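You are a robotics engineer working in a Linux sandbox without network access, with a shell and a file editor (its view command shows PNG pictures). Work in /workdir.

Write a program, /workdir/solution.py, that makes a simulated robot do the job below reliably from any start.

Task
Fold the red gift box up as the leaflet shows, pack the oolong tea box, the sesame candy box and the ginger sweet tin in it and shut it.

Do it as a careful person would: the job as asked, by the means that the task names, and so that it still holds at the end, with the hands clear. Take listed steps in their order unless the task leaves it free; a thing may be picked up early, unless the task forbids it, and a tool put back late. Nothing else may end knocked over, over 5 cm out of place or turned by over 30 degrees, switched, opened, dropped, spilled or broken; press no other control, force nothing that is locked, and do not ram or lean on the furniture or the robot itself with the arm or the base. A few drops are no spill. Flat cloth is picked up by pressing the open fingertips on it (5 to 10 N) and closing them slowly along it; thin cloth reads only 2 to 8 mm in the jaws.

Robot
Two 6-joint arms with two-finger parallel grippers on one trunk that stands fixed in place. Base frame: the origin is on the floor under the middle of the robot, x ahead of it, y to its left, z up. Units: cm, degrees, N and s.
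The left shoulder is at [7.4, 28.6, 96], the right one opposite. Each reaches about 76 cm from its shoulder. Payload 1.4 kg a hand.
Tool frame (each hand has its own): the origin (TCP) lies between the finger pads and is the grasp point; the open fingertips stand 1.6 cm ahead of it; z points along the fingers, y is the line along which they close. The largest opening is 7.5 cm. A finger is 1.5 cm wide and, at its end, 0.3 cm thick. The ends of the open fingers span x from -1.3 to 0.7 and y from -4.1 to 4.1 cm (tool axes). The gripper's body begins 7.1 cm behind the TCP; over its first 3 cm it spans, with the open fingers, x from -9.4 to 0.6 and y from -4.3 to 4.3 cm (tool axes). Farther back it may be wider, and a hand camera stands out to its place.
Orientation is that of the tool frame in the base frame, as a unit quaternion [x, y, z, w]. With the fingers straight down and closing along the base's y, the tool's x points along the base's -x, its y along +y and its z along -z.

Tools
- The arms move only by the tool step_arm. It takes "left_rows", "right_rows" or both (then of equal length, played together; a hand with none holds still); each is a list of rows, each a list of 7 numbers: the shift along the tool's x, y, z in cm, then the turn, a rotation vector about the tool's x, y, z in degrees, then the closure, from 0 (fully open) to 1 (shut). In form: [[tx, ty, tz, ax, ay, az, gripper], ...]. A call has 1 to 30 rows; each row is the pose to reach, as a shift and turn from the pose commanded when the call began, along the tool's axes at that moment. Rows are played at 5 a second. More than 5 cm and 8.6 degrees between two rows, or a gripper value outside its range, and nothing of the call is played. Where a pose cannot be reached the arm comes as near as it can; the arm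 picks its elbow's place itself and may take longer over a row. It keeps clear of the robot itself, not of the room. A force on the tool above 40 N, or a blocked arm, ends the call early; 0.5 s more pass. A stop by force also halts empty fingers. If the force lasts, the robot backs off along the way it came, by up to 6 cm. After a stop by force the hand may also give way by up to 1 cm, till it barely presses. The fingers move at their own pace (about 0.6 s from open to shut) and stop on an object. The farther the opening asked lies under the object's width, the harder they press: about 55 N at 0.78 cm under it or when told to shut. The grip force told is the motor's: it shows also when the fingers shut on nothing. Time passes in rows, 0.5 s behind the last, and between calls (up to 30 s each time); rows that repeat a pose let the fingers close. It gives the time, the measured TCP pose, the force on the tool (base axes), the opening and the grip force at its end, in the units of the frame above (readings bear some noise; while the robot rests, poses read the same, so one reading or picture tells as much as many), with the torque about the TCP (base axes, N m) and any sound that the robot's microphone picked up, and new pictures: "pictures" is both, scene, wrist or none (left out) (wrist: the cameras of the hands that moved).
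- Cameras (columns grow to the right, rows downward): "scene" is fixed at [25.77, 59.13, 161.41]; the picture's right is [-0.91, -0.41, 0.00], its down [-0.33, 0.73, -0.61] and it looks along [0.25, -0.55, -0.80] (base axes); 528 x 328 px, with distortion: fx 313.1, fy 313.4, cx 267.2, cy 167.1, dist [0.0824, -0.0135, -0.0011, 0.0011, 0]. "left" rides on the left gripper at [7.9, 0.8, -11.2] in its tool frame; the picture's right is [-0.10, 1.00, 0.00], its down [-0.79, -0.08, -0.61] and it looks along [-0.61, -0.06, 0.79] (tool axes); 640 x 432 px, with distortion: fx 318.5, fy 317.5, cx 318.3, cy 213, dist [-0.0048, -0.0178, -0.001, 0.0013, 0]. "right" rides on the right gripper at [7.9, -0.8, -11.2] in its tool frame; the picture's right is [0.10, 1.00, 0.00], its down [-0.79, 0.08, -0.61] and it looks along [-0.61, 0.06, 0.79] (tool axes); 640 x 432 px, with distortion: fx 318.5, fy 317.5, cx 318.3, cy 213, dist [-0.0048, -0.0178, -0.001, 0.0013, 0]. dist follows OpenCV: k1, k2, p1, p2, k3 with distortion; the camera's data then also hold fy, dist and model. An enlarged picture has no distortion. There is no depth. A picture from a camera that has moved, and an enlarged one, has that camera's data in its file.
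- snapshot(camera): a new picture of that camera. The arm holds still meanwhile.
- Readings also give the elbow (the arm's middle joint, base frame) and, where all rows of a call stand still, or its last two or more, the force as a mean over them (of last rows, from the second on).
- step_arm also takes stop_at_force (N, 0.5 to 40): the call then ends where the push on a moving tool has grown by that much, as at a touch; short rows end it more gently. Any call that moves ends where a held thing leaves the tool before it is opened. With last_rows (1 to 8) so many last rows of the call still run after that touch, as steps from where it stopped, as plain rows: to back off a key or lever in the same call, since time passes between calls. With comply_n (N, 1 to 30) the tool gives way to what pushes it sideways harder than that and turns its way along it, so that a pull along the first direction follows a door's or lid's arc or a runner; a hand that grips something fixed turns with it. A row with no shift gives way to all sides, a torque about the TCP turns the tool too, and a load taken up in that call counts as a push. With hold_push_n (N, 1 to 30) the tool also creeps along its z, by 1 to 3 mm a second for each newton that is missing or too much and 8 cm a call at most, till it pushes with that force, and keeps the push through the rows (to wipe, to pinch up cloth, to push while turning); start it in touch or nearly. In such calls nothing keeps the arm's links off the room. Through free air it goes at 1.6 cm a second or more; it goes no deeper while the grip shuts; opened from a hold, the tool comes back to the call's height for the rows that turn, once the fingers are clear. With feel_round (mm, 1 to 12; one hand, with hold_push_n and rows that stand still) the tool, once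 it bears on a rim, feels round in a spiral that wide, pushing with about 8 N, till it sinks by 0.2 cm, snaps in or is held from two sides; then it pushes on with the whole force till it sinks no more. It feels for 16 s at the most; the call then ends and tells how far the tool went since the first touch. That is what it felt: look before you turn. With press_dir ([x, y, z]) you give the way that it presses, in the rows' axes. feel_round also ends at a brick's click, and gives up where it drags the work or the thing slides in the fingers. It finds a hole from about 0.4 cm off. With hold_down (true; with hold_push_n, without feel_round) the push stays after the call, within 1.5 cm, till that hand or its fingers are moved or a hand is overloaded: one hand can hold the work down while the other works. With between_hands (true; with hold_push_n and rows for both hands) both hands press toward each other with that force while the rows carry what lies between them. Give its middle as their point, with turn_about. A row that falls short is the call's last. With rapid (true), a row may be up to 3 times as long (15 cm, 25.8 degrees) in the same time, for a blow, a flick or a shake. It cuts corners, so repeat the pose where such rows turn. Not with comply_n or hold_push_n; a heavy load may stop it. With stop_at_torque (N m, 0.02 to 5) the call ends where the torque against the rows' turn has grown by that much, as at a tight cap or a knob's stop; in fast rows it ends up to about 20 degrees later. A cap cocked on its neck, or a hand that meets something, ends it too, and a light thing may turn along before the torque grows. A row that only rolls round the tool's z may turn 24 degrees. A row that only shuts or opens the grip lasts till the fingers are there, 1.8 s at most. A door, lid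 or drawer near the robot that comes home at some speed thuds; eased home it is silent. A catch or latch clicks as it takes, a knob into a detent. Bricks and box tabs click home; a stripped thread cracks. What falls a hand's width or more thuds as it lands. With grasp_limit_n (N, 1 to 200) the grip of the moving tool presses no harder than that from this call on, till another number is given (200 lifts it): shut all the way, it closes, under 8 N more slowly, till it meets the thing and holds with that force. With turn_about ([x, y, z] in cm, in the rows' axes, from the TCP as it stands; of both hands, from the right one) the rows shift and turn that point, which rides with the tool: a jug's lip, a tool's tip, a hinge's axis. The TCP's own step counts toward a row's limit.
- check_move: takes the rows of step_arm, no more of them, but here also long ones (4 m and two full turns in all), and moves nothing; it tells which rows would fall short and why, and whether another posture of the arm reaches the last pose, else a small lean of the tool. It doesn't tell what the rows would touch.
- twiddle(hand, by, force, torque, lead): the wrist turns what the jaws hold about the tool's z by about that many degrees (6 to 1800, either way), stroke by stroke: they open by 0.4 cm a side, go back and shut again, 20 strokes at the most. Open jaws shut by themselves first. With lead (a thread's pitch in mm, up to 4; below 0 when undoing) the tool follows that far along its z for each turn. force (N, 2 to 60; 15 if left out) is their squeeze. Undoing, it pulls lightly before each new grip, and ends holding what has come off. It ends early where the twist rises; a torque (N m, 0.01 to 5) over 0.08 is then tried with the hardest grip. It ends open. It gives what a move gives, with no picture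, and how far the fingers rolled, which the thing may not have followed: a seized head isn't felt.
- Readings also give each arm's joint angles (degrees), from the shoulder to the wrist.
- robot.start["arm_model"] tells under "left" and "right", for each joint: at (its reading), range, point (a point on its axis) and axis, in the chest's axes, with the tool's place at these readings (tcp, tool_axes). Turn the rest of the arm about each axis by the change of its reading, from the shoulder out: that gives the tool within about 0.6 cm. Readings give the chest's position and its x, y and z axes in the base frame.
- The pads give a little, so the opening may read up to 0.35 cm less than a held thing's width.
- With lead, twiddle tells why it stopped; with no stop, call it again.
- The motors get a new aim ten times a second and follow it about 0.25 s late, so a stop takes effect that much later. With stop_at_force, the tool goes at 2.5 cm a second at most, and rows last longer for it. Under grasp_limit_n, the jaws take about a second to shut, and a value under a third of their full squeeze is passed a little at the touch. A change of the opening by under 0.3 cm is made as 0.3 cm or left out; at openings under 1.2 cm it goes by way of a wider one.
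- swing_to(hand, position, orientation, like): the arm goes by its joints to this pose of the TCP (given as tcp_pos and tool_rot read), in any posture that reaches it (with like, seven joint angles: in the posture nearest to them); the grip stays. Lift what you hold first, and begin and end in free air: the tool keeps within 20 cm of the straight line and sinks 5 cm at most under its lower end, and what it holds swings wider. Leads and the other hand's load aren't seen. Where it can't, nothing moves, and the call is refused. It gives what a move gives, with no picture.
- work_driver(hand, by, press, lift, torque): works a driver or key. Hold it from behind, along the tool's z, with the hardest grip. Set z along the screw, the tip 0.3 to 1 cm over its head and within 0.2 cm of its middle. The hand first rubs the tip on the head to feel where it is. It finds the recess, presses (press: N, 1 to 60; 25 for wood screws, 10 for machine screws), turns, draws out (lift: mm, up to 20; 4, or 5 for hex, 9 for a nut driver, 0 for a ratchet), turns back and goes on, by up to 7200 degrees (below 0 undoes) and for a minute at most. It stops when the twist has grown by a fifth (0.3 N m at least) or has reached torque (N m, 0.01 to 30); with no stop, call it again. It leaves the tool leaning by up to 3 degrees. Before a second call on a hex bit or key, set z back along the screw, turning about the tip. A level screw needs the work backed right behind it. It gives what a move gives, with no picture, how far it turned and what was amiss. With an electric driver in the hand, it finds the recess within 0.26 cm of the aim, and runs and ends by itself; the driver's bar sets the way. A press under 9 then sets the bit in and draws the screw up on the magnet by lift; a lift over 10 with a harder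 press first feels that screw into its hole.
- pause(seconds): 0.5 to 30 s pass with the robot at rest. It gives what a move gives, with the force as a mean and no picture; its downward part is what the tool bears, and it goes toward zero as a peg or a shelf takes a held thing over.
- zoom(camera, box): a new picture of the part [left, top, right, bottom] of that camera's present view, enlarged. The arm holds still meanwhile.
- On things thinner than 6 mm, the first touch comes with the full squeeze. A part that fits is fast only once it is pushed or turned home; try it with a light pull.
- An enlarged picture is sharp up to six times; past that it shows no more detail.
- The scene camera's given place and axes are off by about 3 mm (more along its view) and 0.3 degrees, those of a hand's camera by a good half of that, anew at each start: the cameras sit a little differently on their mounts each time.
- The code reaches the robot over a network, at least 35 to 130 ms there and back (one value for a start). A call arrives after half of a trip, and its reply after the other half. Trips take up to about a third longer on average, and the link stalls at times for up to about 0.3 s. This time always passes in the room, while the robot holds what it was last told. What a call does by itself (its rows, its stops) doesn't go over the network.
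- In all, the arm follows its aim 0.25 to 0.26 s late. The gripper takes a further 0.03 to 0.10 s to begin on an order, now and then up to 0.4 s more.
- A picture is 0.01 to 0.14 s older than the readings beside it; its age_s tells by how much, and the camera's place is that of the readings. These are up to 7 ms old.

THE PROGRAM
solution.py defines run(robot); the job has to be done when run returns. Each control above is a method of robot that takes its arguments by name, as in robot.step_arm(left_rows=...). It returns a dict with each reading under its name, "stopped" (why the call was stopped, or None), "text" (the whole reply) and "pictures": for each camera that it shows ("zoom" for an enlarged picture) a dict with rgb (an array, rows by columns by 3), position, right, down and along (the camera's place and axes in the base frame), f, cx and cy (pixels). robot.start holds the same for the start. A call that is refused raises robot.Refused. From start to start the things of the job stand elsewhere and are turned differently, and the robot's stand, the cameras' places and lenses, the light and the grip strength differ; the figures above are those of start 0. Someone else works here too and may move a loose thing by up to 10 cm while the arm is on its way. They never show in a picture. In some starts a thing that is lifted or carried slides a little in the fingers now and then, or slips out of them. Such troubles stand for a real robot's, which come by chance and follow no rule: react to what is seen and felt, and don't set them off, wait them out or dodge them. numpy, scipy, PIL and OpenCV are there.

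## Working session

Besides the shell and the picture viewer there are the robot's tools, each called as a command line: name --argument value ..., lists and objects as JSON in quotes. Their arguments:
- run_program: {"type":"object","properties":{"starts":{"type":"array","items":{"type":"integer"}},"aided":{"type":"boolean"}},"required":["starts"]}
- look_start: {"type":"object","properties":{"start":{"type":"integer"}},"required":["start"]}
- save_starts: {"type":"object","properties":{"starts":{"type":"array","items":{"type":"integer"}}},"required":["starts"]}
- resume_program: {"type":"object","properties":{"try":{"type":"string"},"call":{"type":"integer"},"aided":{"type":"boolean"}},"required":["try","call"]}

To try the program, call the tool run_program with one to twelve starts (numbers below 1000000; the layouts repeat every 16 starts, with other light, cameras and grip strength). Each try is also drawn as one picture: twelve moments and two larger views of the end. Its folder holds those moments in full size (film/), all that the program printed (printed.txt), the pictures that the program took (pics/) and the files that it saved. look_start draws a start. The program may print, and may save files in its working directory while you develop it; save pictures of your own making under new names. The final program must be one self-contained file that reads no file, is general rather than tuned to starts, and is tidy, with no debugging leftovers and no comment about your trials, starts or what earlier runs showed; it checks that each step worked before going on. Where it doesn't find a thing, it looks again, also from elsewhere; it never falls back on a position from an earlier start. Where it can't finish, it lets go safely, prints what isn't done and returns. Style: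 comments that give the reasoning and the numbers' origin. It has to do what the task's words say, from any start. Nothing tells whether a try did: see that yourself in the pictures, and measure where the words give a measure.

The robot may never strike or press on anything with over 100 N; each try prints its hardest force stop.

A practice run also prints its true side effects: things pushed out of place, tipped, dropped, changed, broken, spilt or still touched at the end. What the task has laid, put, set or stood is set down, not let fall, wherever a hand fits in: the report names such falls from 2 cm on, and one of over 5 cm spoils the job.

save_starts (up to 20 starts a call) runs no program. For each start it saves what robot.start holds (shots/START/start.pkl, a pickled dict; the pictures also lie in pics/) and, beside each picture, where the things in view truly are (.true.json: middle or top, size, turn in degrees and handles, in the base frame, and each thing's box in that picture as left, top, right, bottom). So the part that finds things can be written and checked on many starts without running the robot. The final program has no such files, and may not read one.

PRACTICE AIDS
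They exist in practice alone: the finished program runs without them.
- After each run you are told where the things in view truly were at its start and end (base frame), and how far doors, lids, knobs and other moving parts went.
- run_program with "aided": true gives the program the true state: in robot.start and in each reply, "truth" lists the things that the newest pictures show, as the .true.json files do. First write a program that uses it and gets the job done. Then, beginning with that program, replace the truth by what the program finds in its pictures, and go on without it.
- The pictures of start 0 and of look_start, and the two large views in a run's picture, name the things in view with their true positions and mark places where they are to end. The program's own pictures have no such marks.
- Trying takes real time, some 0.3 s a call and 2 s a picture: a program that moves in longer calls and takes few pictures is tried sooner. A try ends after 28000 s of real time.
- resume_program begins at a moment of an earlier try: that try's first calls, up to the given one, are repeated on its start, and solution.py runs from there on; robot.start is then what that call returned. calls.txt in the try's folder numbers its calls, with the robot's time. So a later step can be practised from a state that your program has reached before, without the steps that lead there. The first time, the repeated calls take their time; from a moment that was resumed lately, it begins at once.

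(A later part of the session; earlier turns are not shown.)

```bash
cd /workdir && ls && wc -l s*.py && cat s1_geo.py
```

```text
__pycache__
all_scene.png
arm0.py
body.pkl
core.py
dump.py
f1.py
f2.py
f3.py
f4.py
f5.py
fake.py
last.sh
leaf_all.png
lg.sh
mk.sh
mos.py
old
p15.py
p16.py
pics
pl.py
probe1.pkl
probe2.pkl
rect.png
runs
s1_geo.py
s2_box.py
s3_see.py
s4_bot.py
s5_fold.py
shots
solution.py
start0
t5.py
top.py
top2.py
v.png
vis.py
   222 s1_geo.py
   119 s2_box.py
   190 s3_see.py
   334 s4_bot.py
   799 s5_fold.py
   650 solution.py
  2314 total
"""Fold a flat roll-end gift box, pack three things in it and shut it.

Box frame: the origin is the middle of the box's floor on the table, X runs along the box's length
(to the right, seen from the front wall), Y toward the lid and Z up. A hinge reads 0 when flat and
90 when folded as in the finished box. Lengths are in cm, angles in degrees and forces in N.

Creased card springs back: a crease held at an angle a for half a minute keeps about two thirds of
(a - 15), so every panel that has to stand by itself is folded to about 150.
"""
import re

import cv2
import numpy as np
from scipy.optimize import least_squares
from scipy.spatial.transform import Rotation

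TABLE = 74.0                            # height of the table top
END = {'left': -1, 'right': 1}          # sign of X at the end of the box that a hand works on
OTHER = {'left': 'right', 'right': 'left'}
BASE = {'left': np.array([6., 30]), 'right': np.array([6., -30])}   # each arm's first axis
TIP = np.array([0, 0, 1.6])             # end of the fingers in the tool frame
DOWN = np.diag([-1., 1, -1])            # fingers straight down, closing along y
JAWS = 7.5                              # largest opening
STIFFNESS = np.array([80, 80, 80, 10, 10, 10.])   # N m/rad: three large and three small motors


class Stuck(Exception):
    """A step that could not be brought off."""


class Bumped(Exception):
    """A move that was ended by force."""


class Dropped(Exception):
    """A carried thing has left the fingers."""


# ------------------------------------------------------------------------------------- geometry

def vec(*numbers):
    return np.array(numbers, float)


def sin(a):
    return np.sin(np.radians(a))


def cos(a):
    return np.cos(np.radians(a))


def ramp(x, *points):
    """Piecewise linear function through the points (x, y), level beyond the ends."""
    return np.interp(x, *zip(*points))


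def wrap(a, period=360):
    return (a + period / 2) % period - period / 2


def rot(axis, angle):
    x, y, z = np.asarray(axis, float) / np.linalg.norm(axis)
    K = np.array([[0, -z, y], [z, 0, -x], [-y, x, 0]])
    return np.eye(3) + sin(angle) * K + (1 - cos(angle)) * K @ K


def rot_x(a):
    return rot((1, 0, 0), a)


def rot_y(a):
    return rot((0, 1, 0), a)


def rot_z(a):
    return rot((0, 0, 1), a)


def to_vector(R):
    return np.degrees(Rotation.from_matrix(R).as_rotvec())


def from_vector(v):
    return rot(v, np.linalg.norm(v)) if np.any(v) else np.eye(3)


def aimed(heading, tilt, camera):
    """Fingers tilted from straight down toward `heading`, the hand's camera toward `camera`."""
    return rot((sin(heading), -cos(heading), 0), tilt) @ rot_z(camera - 180) @ DOWN


def finger(R, toward, closure=0):
    """Tool-frame tip of the finger whose pad faces the direction `toward`."""
    return vec(0, -np.sign(R[:, 1] @ toward) * (JAWS / 2 * (1 - closure) + .05), TIP[2])


def closure_for(width):
    return float(np.clip(1 - width / JAWS, 0, 1))


class Goal:
    """Where the TCP truly is to be, the closure, and the force to be applied at tool point `on`.

    A raw goal is sent as it is, without any correction for the arm's errors.
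    """

    def __init__(self, p, R, closure=None, force=None, on=TIP, raw=False):
        self.p, self.R, self.closure = np.array(p, float), R, closure
        self.force, self.on, self.raw = force, on, raw

    def shifted(self, by):
        return Goal(self.p + by, self.R, self.closure, self.force, self.on)


# ------------------------------------------------------------------------------------- the arms

class Arm:
    """Kinematics from robot.start['arm_model'], and the arm's shape as a set of spheres."""
    JOINTS = [0, 1, 3, 4, 5, 6]         # the third reading belongs to no joint
    WRIST = vec(-4.4, 0, -16.6)         # where the last two axes cross, in the tool frame

    def __init__(self, model, chest, hand):
        self.hand = hand
        self.zero = np.array(model['at'])[self.JOINTS]
        self.low, self.high = np.array(model['range'])[self.JOINTS].T
        self.points = np.array(model['point'])[self.JOINTS] + chest
        self.axes = np.array(model['axis'])[self.JOINTS]
        self.tcp = np.array(model['tcp']) + chest
        self.tool = Rotation.from_matrix(np.array(model['tool_axes']).T).as_matrix()

    def chain(self, q):
        """TCP position and orientation, and a point and the direction of each joint's axis."""
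        R, t, points, axes = np.eye(3), np.zeros(3), [], []
        for point, axis, angle in zip(self.points, self.axes, q - self.zero):
            points.append(R @ point + t)
            axes.append(R @ axis)
            turn = rot(axis, angle)
            R, t = R @ turn, t + R @ (point - turn @ point)
        return R @ self.tcp + t, R @ self.tool, np.array(points), np.array(axes)

    def pose(self, q):
        return self.chain(q)[:2]

    def jacobian(self, q):
        """Shift (cm) and turn (degrees) of the tool for one degree of each joint."""
        p, _, points, axes = self.chain(q)
        return np.r_[np.radians(np.cross(axes, p - points).T), axes.T]

    def inverse(self, p, R, q, rounds=40):
        """Joint angles near q for a pose, and the error left (a radian counts as 20 cm)."""
        for _ in range(rounds):
            p1, R1, points, axes = self.chain(q)
            error = np.r_[p - p1, 20 * Rotation.from_matrix(R @ R1.T).as_rotvec()]
            if np.abs(error).max() < .01:
                break
            J = np.r_[np.cross(axes, p1 - points).T, 20 * axes.T]
            step = np.degrees(J.T @ np.linalg.solve(J @ J.T + np.eye(6), error))
            q = np.clip(q + step * min(1, 25 / np.abs(step).max()), self.low, self.high)
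        return q, np.linalg.norm(error)

    def solve(self, p, R):
        """As inverse, in the elbow-up posture that faces the wrist."""
        x, y, _ = p + R @ self.WRIST - self.points[0]
        heading = np.degrees(np.arctan2(y, x)) * self.axes[0][2]
        tried = []
        for roll in (0, 80, -80):
            tried.append(self.inverse(p, R, vec(heading, 30, 80, 50, 90, roll), 25))
            if tried[-1][1] < .03:
                break
        return min(tried, key=lambda t: t[1])

    def slack(self, q):
        """Degrees left to the nearest joint limit; an elbow under 14 is too straight to push."""
        return min(np.minimum(q - self.low, self.high - q).min(), q[2] - 14)

    def spheres(self, q, closure, load=()):
        """Rows of x, y, z, radius, ending with the upper arm's six. Sizes are from the pictures."""
        p, R, points, axes = self.chain(q)
        half = JAWS / 2 * (1 - closure)
        a_finger = [(.1, .2, 1.2, .45), (-.2, .4, 0, .8), (0, .7, -1.8, 1), (-2, .5, -1.8, 1),
                    (0, 1.1, -4, 1.2), (-2.5, 1, -4, 1.2), (-5.3, 1, -4.2, 1.2),
                    (-8.2, 1, -4.9, 1.1), (-8.2, 1, -7, 1.1), (0, 1, -6, 1.1)]
        hand = [(x, k * (half + y), z, r) for k in (1, -1) for x, y, z, r in a_finger]
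        hand += [(x, y, -6.8, 1.5) for x in (-8, -4.2, -.3) for y in (-2.8, 0, 2.8)]    # palm
        hand += [(-4.4, 0, z, 3) for z in (-10, -13, -16, -18.5)]                       # motors
        hand += [(x, -END[self.hand] * x / 10, -12.4, r)                                # camera
                 for x, r in ((8, 1.8), (5, .7), (3, .7), (1, .7))]
        hand = np.array(hand + list(load))
        wrist = p + R @ self.WRIST
        out = axes[4] * np.sign((points[4] - wrist) @ axes[4])
        up = np.cross(axes[3], points[3] - points[2])
        up *= np.sign(up[2]) / np.linalg.norm(up)
        links = [[*wrist + out * k, 3.1] for k in (5.5, 7.8)]
        links += [[*points[3] + axes[3] * k, 3.2] for k in (-1.5, 1.5)]
        links += [[*points[2] + (points[3] - points[2]) * t + 4 * (1 - t) * up, 3.3]
                  for t in np.linspace(0, .85, 7)]
        links += [[*points[1] + (points[2] - points[1]) * t, 3.5] for t in np.linspace(.3, 1, 6)]
        return np.r_[np.c_[hand[:, :3] @ R.T + p, hand[:, 3]], links]


def sphere_gap(S, T):
    apart = np.linalg.norm(S[:, None, :3] - T[None, :, :3], axis=2)
    return (apart - S[:, None, 3] - T[None, :, 3]).min()


def trunk_gap(S):
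    """Room to the two shelves of the trunk that the arms refuse to come near."""
    x, y, z, r = S[:-6].T
    gaps = []
    for front, bottom, top, half in ((20.1, 86.8, 88.7, 45.5), (24.6, 82.8, 85.3, 48.4)):
        apart = [np.maximum(x - front, 0), np.maximum(top - z, z - bottom), np.maximum(abs(y) - half, 0)]
        gaps.append((np.linalg.norm(apart, axis=0) - r).min())
    return min(gaps)


def tray_gap(tray, S):
    """Room to the tray (16 x 24 cm) with the things on it, which reach 2.6 cm above the table."""
    beside = np.maximum(np.abs((S[:, :2] - tray[:2]) @ rot_z(tray[2])[:2, :2]) - (8, 12), 0)
    above = np.maximum(S[:, 2] - TABLE - 2.8, 0)
    return (np.hypot(np.linalg.norm(beside, axis=1), above) - S[:, 3]).min()
```

```bash
cd /workdir && cat s2_box.py s3_see.py
```

```text
# -------------------------------------------------------------------------------------- the box

HALF_CARD = .15         # the card is 3 mm thick
DEPTH = 6.4             # from the floor's middle to the front and back creases
TUCK_CREASE = 25.72     # Y of the tuck flap's crease in the flat blank


def make_panels():
    """name: (parent, point on the hinge, hinge axis, outline, cut edges or None for all but the
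    hinge), in the flat blank, as measured in the pictures."""
    def mirrored(half):
        return half + [(-x, y) for x, y in half[::-1]]

    notch = [(-1, -13.2), (-.85, -12.65), (-.5, -12.3), (0, -12.17), (.5, -12.3), (.85, -12.65), (1, -13.2)]
    tuck = [(8.85, TUCK_CREASE), (8.85, 29.6), (8.67, 30.52), (8.15, 31.3), (7.37, 31.82), (6.45, 32.)]
    ear = [(10, 6.75), (15.7, 6.75), (16.05, 7.1), (16.05, 11.42), (13.6, 12.78), (10, 13.03)]
    wing = [(9.18, 13.4), (10.7, 13.8), (12.2, 14.8), (13.8, 16.7), (15.15, 18.8), (15.15, 23), (9.18, 25.15)]
    panels = {
        'floor': (None, None, None, mirrored([(10.33, -DEPTH), (10.33, DEPTH)]), []),
        'front wall': ('floor', (0, -DEPTH), (-1, 0, 0), mirrored([(10.1, -13.2), (10.1, -DEPTH)]),
                       [[(-10.1, -13.2), *notch, (10.1, -13.2)]]),
        'back wall': ('floor', (0, DEPTH), (1, 0, 0), mirrored([(10.1, DEPTH), (10.1, 13.25)]), []),
        'lid': ('back wall', (0, 13.25), (1, 0, 0), mirrored([(9.3, 13.25), (9.3, TUCK_CREASE)]), []),
        'tuck flap': ('lid', (0, TUCK_CREASE), (1, 0, 0), mirrored(tuck), None)}
    for hand, s in END.items():
        def placed(points):
            return [(s * x, y) for x, y in points][::s]

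        outer = [(10.33, -6.55), (17.13, -6.55), (17.13, 6.55), (10.33, 6.55)]
        top = [(17.13, -6.15), (17.8, -6.15), (17.8, 6.15), (17.13, 6.15)]
        inner = [(17.8, -6.15), (24.55, -5.85), (24.55, 5.85), (17.8, 6.15)]
        between_tabs = [inner[:2] + [(24.55, -4.7)], [(24.55, -2), (24.55, 2)], [(24.55, 4.7)] + inner[2:]]
        for name, parent, outline, cuts in (
                ('back ear', 'back wall', ear, None),
                ('front ear', 'front wall', [(x, -y) for x, y in ear[::-1]], None),
                ('outer wall', 'floor', outer, [outer[:2], outer[2:]]),
                ('wall top', hand + ' outer wall', top, []),
                ('inner wall', hand + ' wall top', inner, between_tabs),
                ('lid wing', 'lid', wing, None)):
            panels[f'{hand} {name}'] = (parent, (s * outline[0][0], 0), (0, -s, 0), placed(outline),
                                        cuts and [placed(cut) for cut in cuts])
    return panels


PANELS = make_panels()
NAMES = list(PANELS)
HINGES = NAMES[1:]
OUTLINE = {name: np.array(panel[3]) for name, panel in PANELS.items()}
SLOTS = [[(x - .25, y - 1.32), (x - .25, y + 1.32), (x + .25, y + 1.32), (x + .25, y - 1.32)]
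         for x in (-9.67, 9.67) for y in (-3.33, 3.33)]


def side_hinges(hand):
    return [hand + name for name in (' outer wall', ' wall top', ' inner wall')]


def fold(angles):
    """For each panel the turn and shift that take it from the flat blank to its folded place."""
    frames = {'floor': (np.eye(3), vec(0, 0, HALF_CARD))}
    for name in HINGES:
        parent, point, axis = PANELS[name][:3]
        (R, t), turn, p = frames[parent], rot(axis, angles.get(name, 0)), vec(*point, 0)
        frames[name] = R @ turn, t + R @ (p - turn @ p)
    return frames


class Box:
    """The box's place (x, y, heading) on the table and its hinge angles."""

    def __init__(self, place, angles=()):
        self.place = np.array(place, float)
        self.angles = {**dict.fromkeys(HINGES, 0.), **dict(angles)}

    def copy(self):
        return Box(self.place, self.angles)

    @property
    def R(self):
        return rot_z(self.place[2])

    @property
    def origin(self):
        return vec(*self.place[:2], TABLE)

    def frames(self):
        """As fold, into the base frame."""
        R, origin = self.R, self.origin
        return {name: (R @ A, origin + R @ t) for name, (A, t) in fold(self.angles).items()}

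    def corners(self):
        return np.vstack([OUTLINE[name] @ R[:, :2].T + t for name, (R, t) in self.frames().items()])

    def point(self, panel, flat, angles=()):
        """Box-frame place of a point of the flat blank, with some hinges set otherwise."""
        R, t = fold({**self.angles, **dict(angles)})[panel]
        return R @ np.array(flat, float) + t

    def normal(self, panel, angles=()):
        """Box-frame direction in which a panel moves as it is folded further."""
        return fold({**self.angles, **dict(angles)})[panel][0][:, 2]


def panel_gap(frames, S):
    """Room between spheres and the panels that stand off the table."""
    least = 9.
    for name, (R, t) in frames.items():
        if abs(R[2, 2]) > .995 and t[2] < TABLE + .5:
            continue
        corners = OUTLINE[name]
        local = (S[:, :3] - t) @ R
        edges = np.roll(corners, -1, 0) - corners
        D = local[:, None, :2] - corners
        along = np.clip((D * edges).sum(2) / (edges * edges).sum(1), 0, 1)
        beside = np.linalg.norm(D - along[..., None] * edges, axis=2).min(1)
        beside[(edges[:, 0] * D[..., 1] >= edges[:, 1] * D[..., 0]).all(1)] = 0
        least = min(least, (np.hypot(beside, local[:, 2]) - HALF_CARD - S[:, 3]).min())
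    return least


# -------------------------------------------------------------------------------------- seeing

def border_samples(step=.45):
    """Points along the panels' borders: panel, x, y and outward normal in the flat blank, and
    kind (0 crease, 1 cut edge, 2 edge of a slot)."""
    samples = []
    for i, (name, (_, point, axis, outline, cuts)) in enumerate(PANELS.items()):
        sides = list(zip(outline, outline[1:] + outline[:1]))
        if cuts is None:
            k = 1 if axis[0] else 0
            cut = [(a, b) for a, b in sides if not a[k] == b[k] == point[k]]
        else:
            cut = [side for line in cuts for side in zip(line, line[1:])]
        creases = [(a, b) for a, b in sides if (a, b) not in cut and np.hypot(*np.subtract(a, b)) > 3
                   and not (a[1] == b[1] < -13 or abs(a[0] + b[0]) > 49)]
        slots = [side for s in SLOTS for side in zip(s, s[1:] + s[:1])] if name == 'floor' else []
        for kind, lines in enumerate((creases, cut, slots)):
            for a, b in lines:
                d = np.subtract(b, a)
                length = np.hypot(*d)
                count = max(1, int(length / step / (1 if kind else 2)))
                samples += [(i, *(a + d * (t + .5) / count), d[1] / length, -d[0] / length, kind) for t in range(count)]
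    return np.array(samples)


def hung_on(name):
    return [name] + [x for child in HINGES if PANELS[child][0] == name for x in hung_on(child)]


SAMPLES = border_samples()
SAMPLE_PANEL, SAMPLE_KIND = SAMPLES[:, 0].astype(int), SAMPLES[:, 5]
TURNS_WITH = {name: np.isin(SAMPLE_PANEL, [NAMES.index(x) for x in hung_on(name)]) for name in HINGES}


def border_points(frames):
    """The samples' places in the card's middle, their outward normals and their panels' normals."""
    R = np.array([frames[name][0] for name in NAMES])[SAMPLE_PANEL]
    t = np.array([frames[name][1] for name in NAMES])[SAMPLE_PANEL]
    return (t + np.einsum('nij,nj->ni', R[:, :, :2], SAMPLES[:, 1:3]),
            np.einsum('nij,nj->ni', R[:, :, :2], SAMPLES[:, 3:5]), R[:, :, 2])


def ray_hits(frames, eye, points):
    """For rays from the eye through the points (at 1): where each panel is met, else inf."""
    hits = np.full((len(NAMES), len(points)), np.inf)
    for i, name in enumerate(NAMES):
        R, t = frames[name]
        start, way = (eye - t) @ R, (points - eye) @ R
        s = -start[2] / np.where(np.abs(way[:, 2]) < 1e-9, 1e-9, way[:, 2])
        edges = np.roll(OUTLINE[name], -1, 0) - OUTLINE[name]
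        inward = np.c_[-edges[:, 1], edges[:, 0]]
        inside = ((start[:2] + s[:, None] * way[:, :2]) @ inward.T >= (OUTLINE[name] * inward).sum(1)).all(1)
        hits[i] = np.where(inside & (s > 0), s, np.inf)
    return hits


def project(camera, points):
    d = points - camera['position']
    z = np.maximum(d @ camera['along'], .5)
    x, y = d @ camera['right'] / z, d @ camera['down'] / z
    if camera.get('dist') is not None:
        k1, k2, p1, p2, k3 = camera['dist']
        r2 = np.minimum(x * x + y * y, 2.5)
        k = 1 + r2 * (k1 + r2 * (k2 + r2 * k3))
        x, y = x * k + 2 * p1 * x * y + p2 * (r2 + 2 * x * x), y * k + p1 * (r2 + 2 * y * y) + 2 * p2 * x * y
    return np.stack([camera['f'] * x + camera['cx'], (camera.get('fy') or camera['f']) * y + camera['cy']], -1)


def sample(image, u):
    return cv2.remap(image, np.float32(u[..., 0]), np.float32(u[..., 1]), cv2.INTER_LINEAR, borderValue=0)


class View:
    """A picture, its colour classes and the error of its camera's place (shift, turn about pivot)."""

    def __init__(self, picture, pivot=None, error=(0,) * 6, doubt=(1e-3, 1e-3), grey=None):
        self.picture, self.hits = picture, 0
        self.pivot = np.array(picture['position'] if pivot is None else pivot, float)
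        self.error, self.prior, self.doubt = np.array(error, float), np.array(error, float), np.repeat(doubt, 3)
        image = cv2.GaussianBlur(picture['rgb'].astype(np.float32), (0, 0), .6) + 4
        if grey is None:        # a hand camera has the grey gripper at the foot of its picture
            grey = np.median(image[395:425, 230:400].reshape(-1, 3), 0)
        r, g, b = cv2.split(image * np.float32(np.mean(grey) / np.array(grey)))
        self.rg, self.gb = np.log(r / g), np.log(g / b)
        self.red = np.float32((self.rg > .62) & (self.gb < .35 + .3 * (self.rg - .62)))
        self.pale = np.float32((self.rg < .5) & (self.gb > .16) & (g > 38))     # wood, or cut card
        self.level = g - .42 * r        # about 0 on red card, however it is lit

    def camera(self):
        R = from_vector(self.error[3:])
        axes = {k: R @ np.array(self.picture[k]) for k in ('right', 'down', 'along')}
        position = self.pivot + self.error[:3] + R @ (np.array(self.picture['position']) - self.pivot)
        return {**self.picture, **axes, 'position': position}


def visible(frames, camera, shape):
    """The samples that should show as an edge of red: their numbers, places, pixels and normals."""
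    middle, out, up = border_points(frames)
    eye = camera['position']
    up = up * np.sign(((eye - middle) * up).sum(1))[:, None]
    P = middle + HALF_CARD * up
    distance = np.linalg.norm(eye - P, axis=1)
    ray = (eye - P) / distance[:, None]
    u = project(camera, P)
    along = project(camera, P + .05 * np.cross(up, out)) - u
    n = np.c_[along[:, 1], -along[:, 0]] / (np.linalg.norm(along, axis=1)[:, None] + 1e-9)
    n *= np.sign(((project(camera, P + .05 * out) - u) * n).sum(1))[:, None]
    i = np.flatnonzero(((P - eye) @ camera['along'] > 4) & (u > 4).all(1) & (u < np.array(shape[1::-1]) - 5).all(1)
                       & ((ray * up).sum(1) > .13))
    pixel, across = distance[i] / camera['f'], n[i, :1] * camera['right'] + n[i, 1:] * camera['down']
    inside = ray_hits(frames, eye, P[i] - 2.5 * pixel[:, None] * across)
    inside[SAMPLE_PANEL[i], np.arange(len(i))] = np.inf
    cut_face = 2 * HALF_CARD * np.abs((up[i] * across).sum(1)) * ((ray[i] * out[i]).sum(1) > 0)
    outside = ray_hits(frames, eye, P[i] + (cut_face + .1 + 2 * pixel)[:, None] * across).min(0)
    shows_cut = (SAMPLE_KIND[i] == 2) | (SAMPLE_KIND[i] == 1) & (cut_face > 1.5 * pixel)
    i = i[(inside.min(0) > 1) & (np.isinf(outside) | shows_cut & (outside > 1))]
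    return i, P[i], u[i], n[i]


def find_edges(view, u, n, reach):
    """Along each normal, how many pixels away red card gives way to wood or to a pale cut edge."""
    s = np.arange(-reach - 3, reach + 3.01, .5)
    line = u[:, None] + n[:, None] * s[None, :, None]
    level, red, pale = (sample(image, line) for image in (view.level, view.red, view.pale))
    pale_beyond = np.maximum(np.maximum(pale[:, 12:], pale[:, 10:-2]), pale[:, 8:-4])
    rise = (level[:, 7:-5] - level[:, 5:-7]) * ((red[:, :-12] > .5) & (pale_beyond > .5))
    s = s[6:-6]
    best = ((.9 * np.minimum(rise, 25) + .1 * rise) * (1 - .5 * np.abs(s) / reach)).argmax(1)
    weight = np.maximum(rise, 0) ** 2 * (np.abs(s - s[best, None]) <= 1.01)
    return (weight * s).sum(1) / (weight.sum(1) + 1e-9), rise[np.arange(len(u)), best] > 5


def refine(box, views, hinges, moved, reaches, prior=None):
    """Fit the cameras' errors, the box's place and the hinges (name: doubt) to the edges found."""
    def state(b):
        return np.r_[b.place, [b.angles[name] for name in hinges]]

    prior, count = state(prior or box), 3 + len(hinges)
    doubt = np.r_[moved, moved, 3 * moved, list(hinges.values()), np.concatenate([v.doubt for v in views])]
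    for reach in reaches:
        frames, rows, offsets = box.frames(), [], []
        for m, view in enumerate(views):
            camera = view.camera()
            i, P, u, n = visible(frames, camera, view.red.shape)
            view.hits = 0
            if not len(i):
                continue
            off, found = find_edges(view, u, n, reach)
            i, P, n, off = i[found], P[found], n[found], off[found]
            view.hits = int((np.abs(off) < 1.5).sum())
            d = P - camera['position']
            z = d @ camera['along']
            across = n[:, :1] * camera['right'] + n[:, 1:] * camera['down']
            slope = camera['f'] / z[:, None] * (across - ((across * d).sum(1) / z)[:, None] * camera['along'])
            J = np.zeros((len(i), len(doubt)))
            J[:, :2], J[:, 2] = slope[:, :2], np.radians(np.cross(P - box.origin, slope)[:, 2])
            for j, name in enumerate(hinges):
                parent, point, axis = PANELS[name][:3]
                R, t = frames[parent]
                J[:, 3 + j] = np.radians(np.cross(P - t - R @ vec(*point, 0), slope) @ (R @ axis)) * TURNS_WITH[name][i]
            turning = np.radians(np.cross(P - view.pivot - view.error[:3], slope))
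            J[:, count + 6 * m:count + 6 * m + 6] = -np.c_[slope, turning]
            # An edge is good to 1.5 pixels and the model to 1.5 mm; creases are less sharp.
            weight = np.where(SAMPLE_KIND[i] > 0, 1, .5) / np.hypot(1.5, .15 * camera['f'] / z)
            rows.append(J * weight[:, None])
            offsets.append(off * weight)
        if not rows:
            return
        J, off = np.vstack(rows), np.concatenate(offsets)
        strayed = np.r_[state(box) - prior, np.concatenate([v.error - v.prior for v in views])]
        step = np.zeros(len(doubt))
        for scale in (reach / 4, reach / 7, reach / 10):
            trust = 1 / (1 + ((off - J @ step) / max(scale, .4)) ** 2)
            step = np.linalg.solve(J.T @ (J * trust[:, None]) + np.diag(doubt ** -2.),
                                   J.T @ (trust * off) - strayed / doubt ** 2)
        box.place += step[:3]
        for name, change in zip(hinges, step[3:]):
            box.angles[name] += change
        for view, change in zip(views, step[count:].reshape(-1, 6)):
            view.error += change


def register(box, view):
    refine(box.copy(), [view], {}, 1e-3, (36, 24, 16, 10, 6, 4, 3, 3))


def follow(box, views, hinges, moved):
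    refine(box, views, hinges, moved, (24, 16, 10, 6, 4, 3, 3))
```

```bash
cd /workdir && cat s4_bot.py
```

```text
# ------------------------------------------------------------------------------------ the robot

class Bot:
    """The robot, and what is known about the things in front of it."""

    def __init__(self, robot):
        self.robot, self.now = robot, robot.start
        chest = np.array(self.now['chest position'])
        self.arm = {h: Arm(self.now['arm_model'][h], chest, h) for h in END}
        self.command = {h: self.reading(h) for h in END}
        self.closure = {h: closure_for(self.width(h)) for h in END}
        self.offset = {h: np.zeros(6) for h in END}     # true less read joint angles, from pictures
        self.trim = {h: np.zeros(6) for h in END}       # added to the command to cancel a lag
        self.goal = {}                                  # each hand's latest goal
        self.load = {h: [] for h in END}                # tool-frame spheres of what a hand carries
        self.scene = self.now['pictures']['scene']
        self.box = self.tray = self.edge = self.grip = self.scene_grey = None

    # ---- readings

    def joints(self, hand):
        return np.array(self.now[hand + '_joint angles'])[Arm.JOINTS]

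    def width(self, hand):
        return self.now[hand + '_width']

    def reading(self, hand):
        return np.array(self.now[hand + '_tcp_pos']), Rotation.from_quat(self.now[hand + '_tool_rot']).as_matrix()

    def error(self, hand):
        """Shift and turn that take the tool from where it is read to where it is."""
        return self.arm[hand].jacobian(self.joints(hand)) @ self.offset[hand]

    def pose(self, hand):
        (p, R), error = self.reading(hand), self.error(hand)
        return p + error[:3], from_vector(error[3:]) @ R

    def tip(self, hand, point=TIP):
        """Where a point of the tool is in the box frame."""
        p, R = self.pose(hand)
        return self.box.R.T @ (p + R @ point - self.box.origin)

    def angle(self, *hinges):
        return sum(self.box.angles[name] for name in hinges)

    # ---- moves

    def at(self, place, R, closure=None, point=TIP, force=None):
        """The goal that puts a point of the tool at `place`; all is given in the box frame."""
        B = self.box.R
        return Goal(self.box.origin + B @ (np.array(place, float) - R @ point), B @ R, closure,
                    None if force is None else B @ np.array(force, float))

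    def aim(self, hand, goal):
        """The pose to command. The joints are springs, so a force is a matter of aiming beyond."""
        if goal.raw:
            return goal.p, goal.R
        arm = self.arm[hand]
        q, miss = arm.inverse(goal.p, goal.R, self.joints(hand), 12)
        if miss > .1:
            q = arm.solve(goal.p, goal.R)[0]
        p1, R1, points, axes = arm.chain(q)
        q = q - self.offset[hand] + self.trim[hand]
        if goal.force is not None:
            q = q + np.degrees(np.cross(axes, p1 + R1 @ goal.on - points) @ goal.force / 100 / STIFFNESS)
        p2, R2 = arm.pose(q)
        return goal.p + p2 - p1, R2 @ R1.T @ goal.R

    def rows(self, hand, goals, speed, turn):
        """Poses through the goals, at most `speed` cm and `turn` degrees apart, all within reach."""
        arm, q, closure = self.arm[hand], self.joints(hand), self.closure[hand]
        rows, last = [], self.command[hand]
        for goal in goals:
            self.goal[hand] = goal
            closure = closure if goal.closure is None else goal.closure
            target = self.aim(hand, goal)
            for p, R in between(last, target, steps(last, target, speed, turn)):
                q, miss = arm.inverse(p, R, q)
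                if miss > .1:
                    p, R = arm.pose(np.clip(q, arm.low + 1, arm.high - 1))
                rows.append((p, R, closure))
            last = target
        return rows

    def play(self, rows, **options):
        """Send up to 30 of the rows; gives how many of them were played."""
        call, source, last = {h: [] for h in rows}, [], dict(self.command)
        for i, row in enumerate(zip(*rows.values())):
            count = max(steps(last[h], r, 4.9, 8.5) for h, r in zip(rows, row))
            if i and len(source) + count > 30:
                break
            source += [i] * count
            for h, (p, R, closure) in zip(rows, row):
                p0, R0 = self.command[h]
                call[h] += [[*map(float, R0.T @ (p1 - p0)), *map(float, to_vector(R0.T @ R1)), float(closure)]
                            for p1, R1 in between(last[h], (p, R), count)]
                last[h] = p, R
        self.now = self.robot.step_arm(**{h + '_rows': call[h] for h in rows}, **options)
        done = source[-1] + 1
        if self.now['stopped']:
            # Any stop makes the measured poses the commanded ones, for both hands.
            row = re.search(r'row (\d+)', self.now['stopped'])
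            done = source[min(int(row.group(1)), len(source)) - 1] + 1 if row else done
            last = {h: self.reading(h) for h in END}
        elif 'out of reach' in self.now['text']:
            last.update({h: self.reading(h) for h in rows})
        self.command = last
        self.closure.update({h: rows[h][done - 1][2] for h in rows})
        return done

    def go(self, goals, speed=3., turn=8., **options):
        """Move one or both hands through their lists of goals; gives the replies' text."""
        rows = {h: self.rows(h, goals[h], speed, turn) for h in goals}
        count = max(map(len, rows.values()))
        rows = {h: r + r[-1:] * (count - len(r)) for h, r in rows.items()}
        text = ''
        while count:
            done = self.play(rows, **options)
            rows, count = {h: r[done:] for h, r in rows.items()}, count - done
            text, stop = text + self.now['text'], self.now['stopped']
            if not stop:
                continue
            for h in END.keys() - rows.keys():      # the stop has ended the other hand's push
                if h in self.goal and self.goal[h].force is not None:
                    self.play({h: self.rows(h, [self.goal[h]], 1.5, 8)})
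            if 'left the tool' not in stop:
                raise Bumped(text)
            if any(self.load[h] for h in rows):
                raise Dropped(text)
        return text

    def move(self, hand, *goals, **options):
        return self.go({hand: goals}, **options)

    def track(self, hand, *goals, free=None, **options):
        """Go from goal to goal and trim away what lag is left, but for that along `free`.

        The wrist gives up to 0.65 cm for each newton, so a pushing tip would leave its path.
        """
        weight, limit = vec(1, 1, 1, .35, .35, .35), vec(2.5, 2.5, 2.5, 9, 9, 5)
        for goal in goals:
            self.move(hand, goal, **options)
            p, R = self.pose(hand)
            lag = np.r_[goal.p - p, to_vector(goal.R @ R.T)]
            if free is not None:
                n = goal.force / np.linalg.norm(goal.force) if free is True else self.box.R @ free
                lag[:3] -= n * (n @ (goal.p + goal.R @ TIP - p - R @ TIP))
            J = weight[:, None] * self.arm[hand].jacobian(self.joints(hand))
            step = J.T @ np.linalg.solve(J @ J.T + .002 * np.eye(6), weight * lag)
            self.trim[hand] = np.clip(self.trim[hand] + .7 * step, -limit, limit)

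    def relax(self, hand):
        self.trim[hand] = np.zeros(6)

    def wait(self, seconds):
        self.now = self.robot.pause(seconds=seconds)

    def room(self, hand, q, closure, frames, other):
        """The least gap between an arm at joint angles q and everything else."""
        S = self.arm[hand].spheres(q, closure, self.load[hand])
        gaps = [panel_gap(frames, S), sphere_gap(S, other) - .5, trunk_gap(S) + 1.5,
                (S[:, 2] - S[:, 3]).min() - TABLE - .3, q[2] / 6 - 1.5]
        return min(gaps if self.tray is None else gaps + [tray_gap(self.tray, S)])

    def ends(self, hand, goal):
        """Joint angles of the present command and of the command for the goal."""
        self.relax(hand)
        arm = self.arm[hand]
        start = arm.inverse(*self.command[hand], self.joints(hand))[0]
        return start, np.clip(arm.solve(*self.aim(hand, goal))[0], arm.low + 1, arm.high - 1)

    def route(self, hand, postures, closure):
        """Raw goals along straight lines in joint space."""
        return [Goal(*self.arm[hand].pose(q), closure, raw=True) for q in sweep(postures)]

    def travel(self, hand, goal, wanted=2.5):
        """Go to a goal through free air, on a way that keeps `wanted` cm off everything known."""
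        arm, mate = self.arm[hand], OTHER[hand]
        closure = self.closure[hand] if goal.closure is None else goal.closure
        frames = self.box.frames() if self.box else {}
        commanded = self.arm[mate].inverse(*self.command[mate], self.joints(mate))[0]
        other = np.vstack([self.arm[mate].spheres(q, self.closure[mate]) for q in (self.joints(mate), commanded)])
        start, end = self.ends(hand, goal)

        def room(q):
            return self.room(hand, q + self.offset[hand], closure, frames, other)

        def shortfall(vias, give_up):
            # Close to a tight start or end no more room can be asked than there is.
            postures, worst = sweep([start, *vias, end]), 0
            for q in postures[::5] + postures:
                need = min([wanted] + [gap - .3 + .2 * np.linalg.norm(arm.pose(q)[0] - p) for p, gap in tight])
                worst = max(worst, need - room(q))
                if worst > give_up:
                    break
            return worst

        def raised(q, up, back):
            p, R = arm.pose(q)
            return np.clip(arm.inverse(p + (0, 0, up) - back * R[:, 2], R, q, 8)[0], arm.low + 5, arm.high - 5)

        tight = [(arm.pose(q)[0], room(q)) for q in (start, end)]
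        plain = [[]] + [[raised(q, up, back) for q in (start, end)]
                        for up, back in ((5, 0), (0, 5), (12, 0), (8, 6), (22, 0), (32, 0))]
        dice, least, best = np.random.default_rng(0), 99, []
        for i in range(250):
            if i < len(plain):
                vias = plain[i]
            else:
                vias = [np.clip(q + dice.normal(size=6) * dice.choice([4, 10, 20]), arm.low + 5, arm.high - 5)
                        for q in (best if i % 2 and best else plain[1 + i // 2 % 6])]
            lack = shortfall(vias, least)
            if lack < least:
                least, best = lack, vias
            if least <= 0:
                break
        self.move(hand, *self.route(hand, [start, *best, end], goal.closure))
        self.goal[hand] = goal

    def park(self, *hands):
        """Wait above the table's near corners, the camera looking down at the work."""
        for hand in hands:
            self.travel(hand, Goal((32, 38 if hand == 'left' else -30, 96), DOWN))

    def back_off(self, hand, by=7):
        """Take the push off and draw the hand back along its fingers."""
        self.relax(hand)
        p, R = self.pose(hand)
        self.move(hand, Goal(p - .5 * R[:, 2], R), Goal(p - by * R[:, 2] + (0, 0, 2), R), speed=1.5)

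    # ---- pictures

    def picture(self, camera):
        return self.robot.snapshot(camera=camera)['pictures'][camera]

    def hand_view(self, hand):
        return View(self.picture(hand), pivot=self.reading(hand)[0], error=self.error(hand), doubt=(.5, 1.5))

    def scene_view(self, points, margin=4):
        """An enlarged picture from the scene camera that holds the points."""
        height, width = self.scene['rgb'].shape[:2]
        u = project(self.scene, points)
        pad = margin * self.scene['f'] / np.linalg.norm(points.mean(0) - self.scene['position'])
        low, high = np.clip([u.min(0) - pad, u.max(0) + pad], 0, (width, height))
        low = np.minimum(low, (width - 40, height - 25))
        window = [int(x) for x in (*low, *np.maximum(high, low + (40, 25)))]
        return View(self.robot.zoom(camera='scene', box=window)['pictures']['zoom'], grey=self.scene_grey)

    def learn(self, hand, view):
        """Put a hand camera's fitted error down to offsets of the arm's joints."""
        if view.hits > 30:
            J = self.arm[hand].jacobian(self.joints(hand))
            damping = np.diag([.003] * 3 + [.03] * 3)
            self.offset[hand] += J.T @ np.linalg.solve(J @ J.T + damping, view.error - view.prior)

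    def look(self, hand):
        """Find where the hand is from its picture of the box, which is taken to be as last seen."""
        view = self.hand_view(hand)
        register(self.box, view)
        self.learn(hand, view)

    def see(self, *hands, guess=(), spread=8., moved=1.):
        """Find the box anew with the scene camera and these hands' cameras.

        `guess` gives hinges that have been turned, to within about `spread` degrees, and `moved`
        by how many cm the box may have slid.
        """
        self.box.angles.update(guess)
        views = [self.scene_view(self.box.corners())] + [self.hand_view(h) for h in hands]
        follow(self.box, views, dict.fromkeys(dict(guess), spread), moved)
        for hand, view in zip(hands, views[1:]):
            self.learn(hand, view)

    def approach(self, hand, goal):
        """Travel to goal(), a place just off the box, and look; follow if the box has been moved."""
        for _ in range(3):
            before = self.box.place.copy()
            self.travel(hand, goal())
            self.see(hand)
            if np.abs((self.box.place - before) / (1.5, 1.5, 6)).max() < 1:
                break

    # ---- where to work

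    def best_place(self, usual, keys):
        """A place for the box near the usual one, on the table and clear of the tray, at which
        the key poses (hand, goal at the box's present place) are well within reach."""
        B, origin = self.box.R, self.box.origin
        keys = [(self.arm[h], B.T @ (g.p - origin), B.T @ g.R, g.closure or 0) for h, g in keys]

        def cost(place):
            box = Box(place, self.box.angles)
            corners = box.corners()
            gaps = [self.clearance(box), corners[:4, 0].min() - self.edge + 1]
            for arm, p, R, closure in keys:
                q, miss = arm.solve(box.origin + box.R @ p, box.R @ R)
                S = arm.spheres(q, closure)
                gaps += [arm.slack(q) / 5 - 2 * miss, trunk_gap(S) + .5, tray_gap(self.tray, S) + .5]
            return (np.maximum(2 - np.array(gaps), 0) ** 2).sum() + .01 * (((place - usual) / (1, 1, 2)) ** 2).sum()

        place = np.array(usual, float)
        least = cost(place)
        for size in (4, 2, 1):
            moves = [k * size * axis for axis in np.diag([1, 1, 3.]) for k in (1, -1)]
            while True:
                costs = [cost(place + move) for move in moves]
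                if min(costs) >= least:
                    break
                least, place = min(costs), place + moves[np.argmin(costs)]
        return place

    def clearance(self, box):
        """Room between the card and the tray, or the leaflet's stand at the table's far side."""
        points = border_points(box.frames())[0][::4]
        return min(tray_gap(self.tray, np.c_[points, np.zeros(len(points))]), self.edge + 55 - points[:, 0].max())


def steps(a, b, speed, turn):
    """Into how many rows the way from pose a to pose b has to be cut."""
    ratio = max(np.linalg.norm(b[0] - a[0]) / speed, np.linalg.norm(to_vector(a[1].T @ b[1])) / turn)
    return max(1, int(np.ceil(ratio)))


def between(a, b, count):
    turn = to_vector(a[1].T @ b[1])
    return [(a[0] + (b[0] - a[0]) * t, a[1] @ from_vector(turn * t)) for t in np.arange(1, count + 1) / count]


def sweep(postures):
    """Joint angles at most 4 degrees apart along the lines from each posture to the next."""
    return [q for a, b in zip(postures, postures[1:])
            for q in np.linspace(a, b, int(np.abs(b - a).max() / 4) + 2)[1:]]
```

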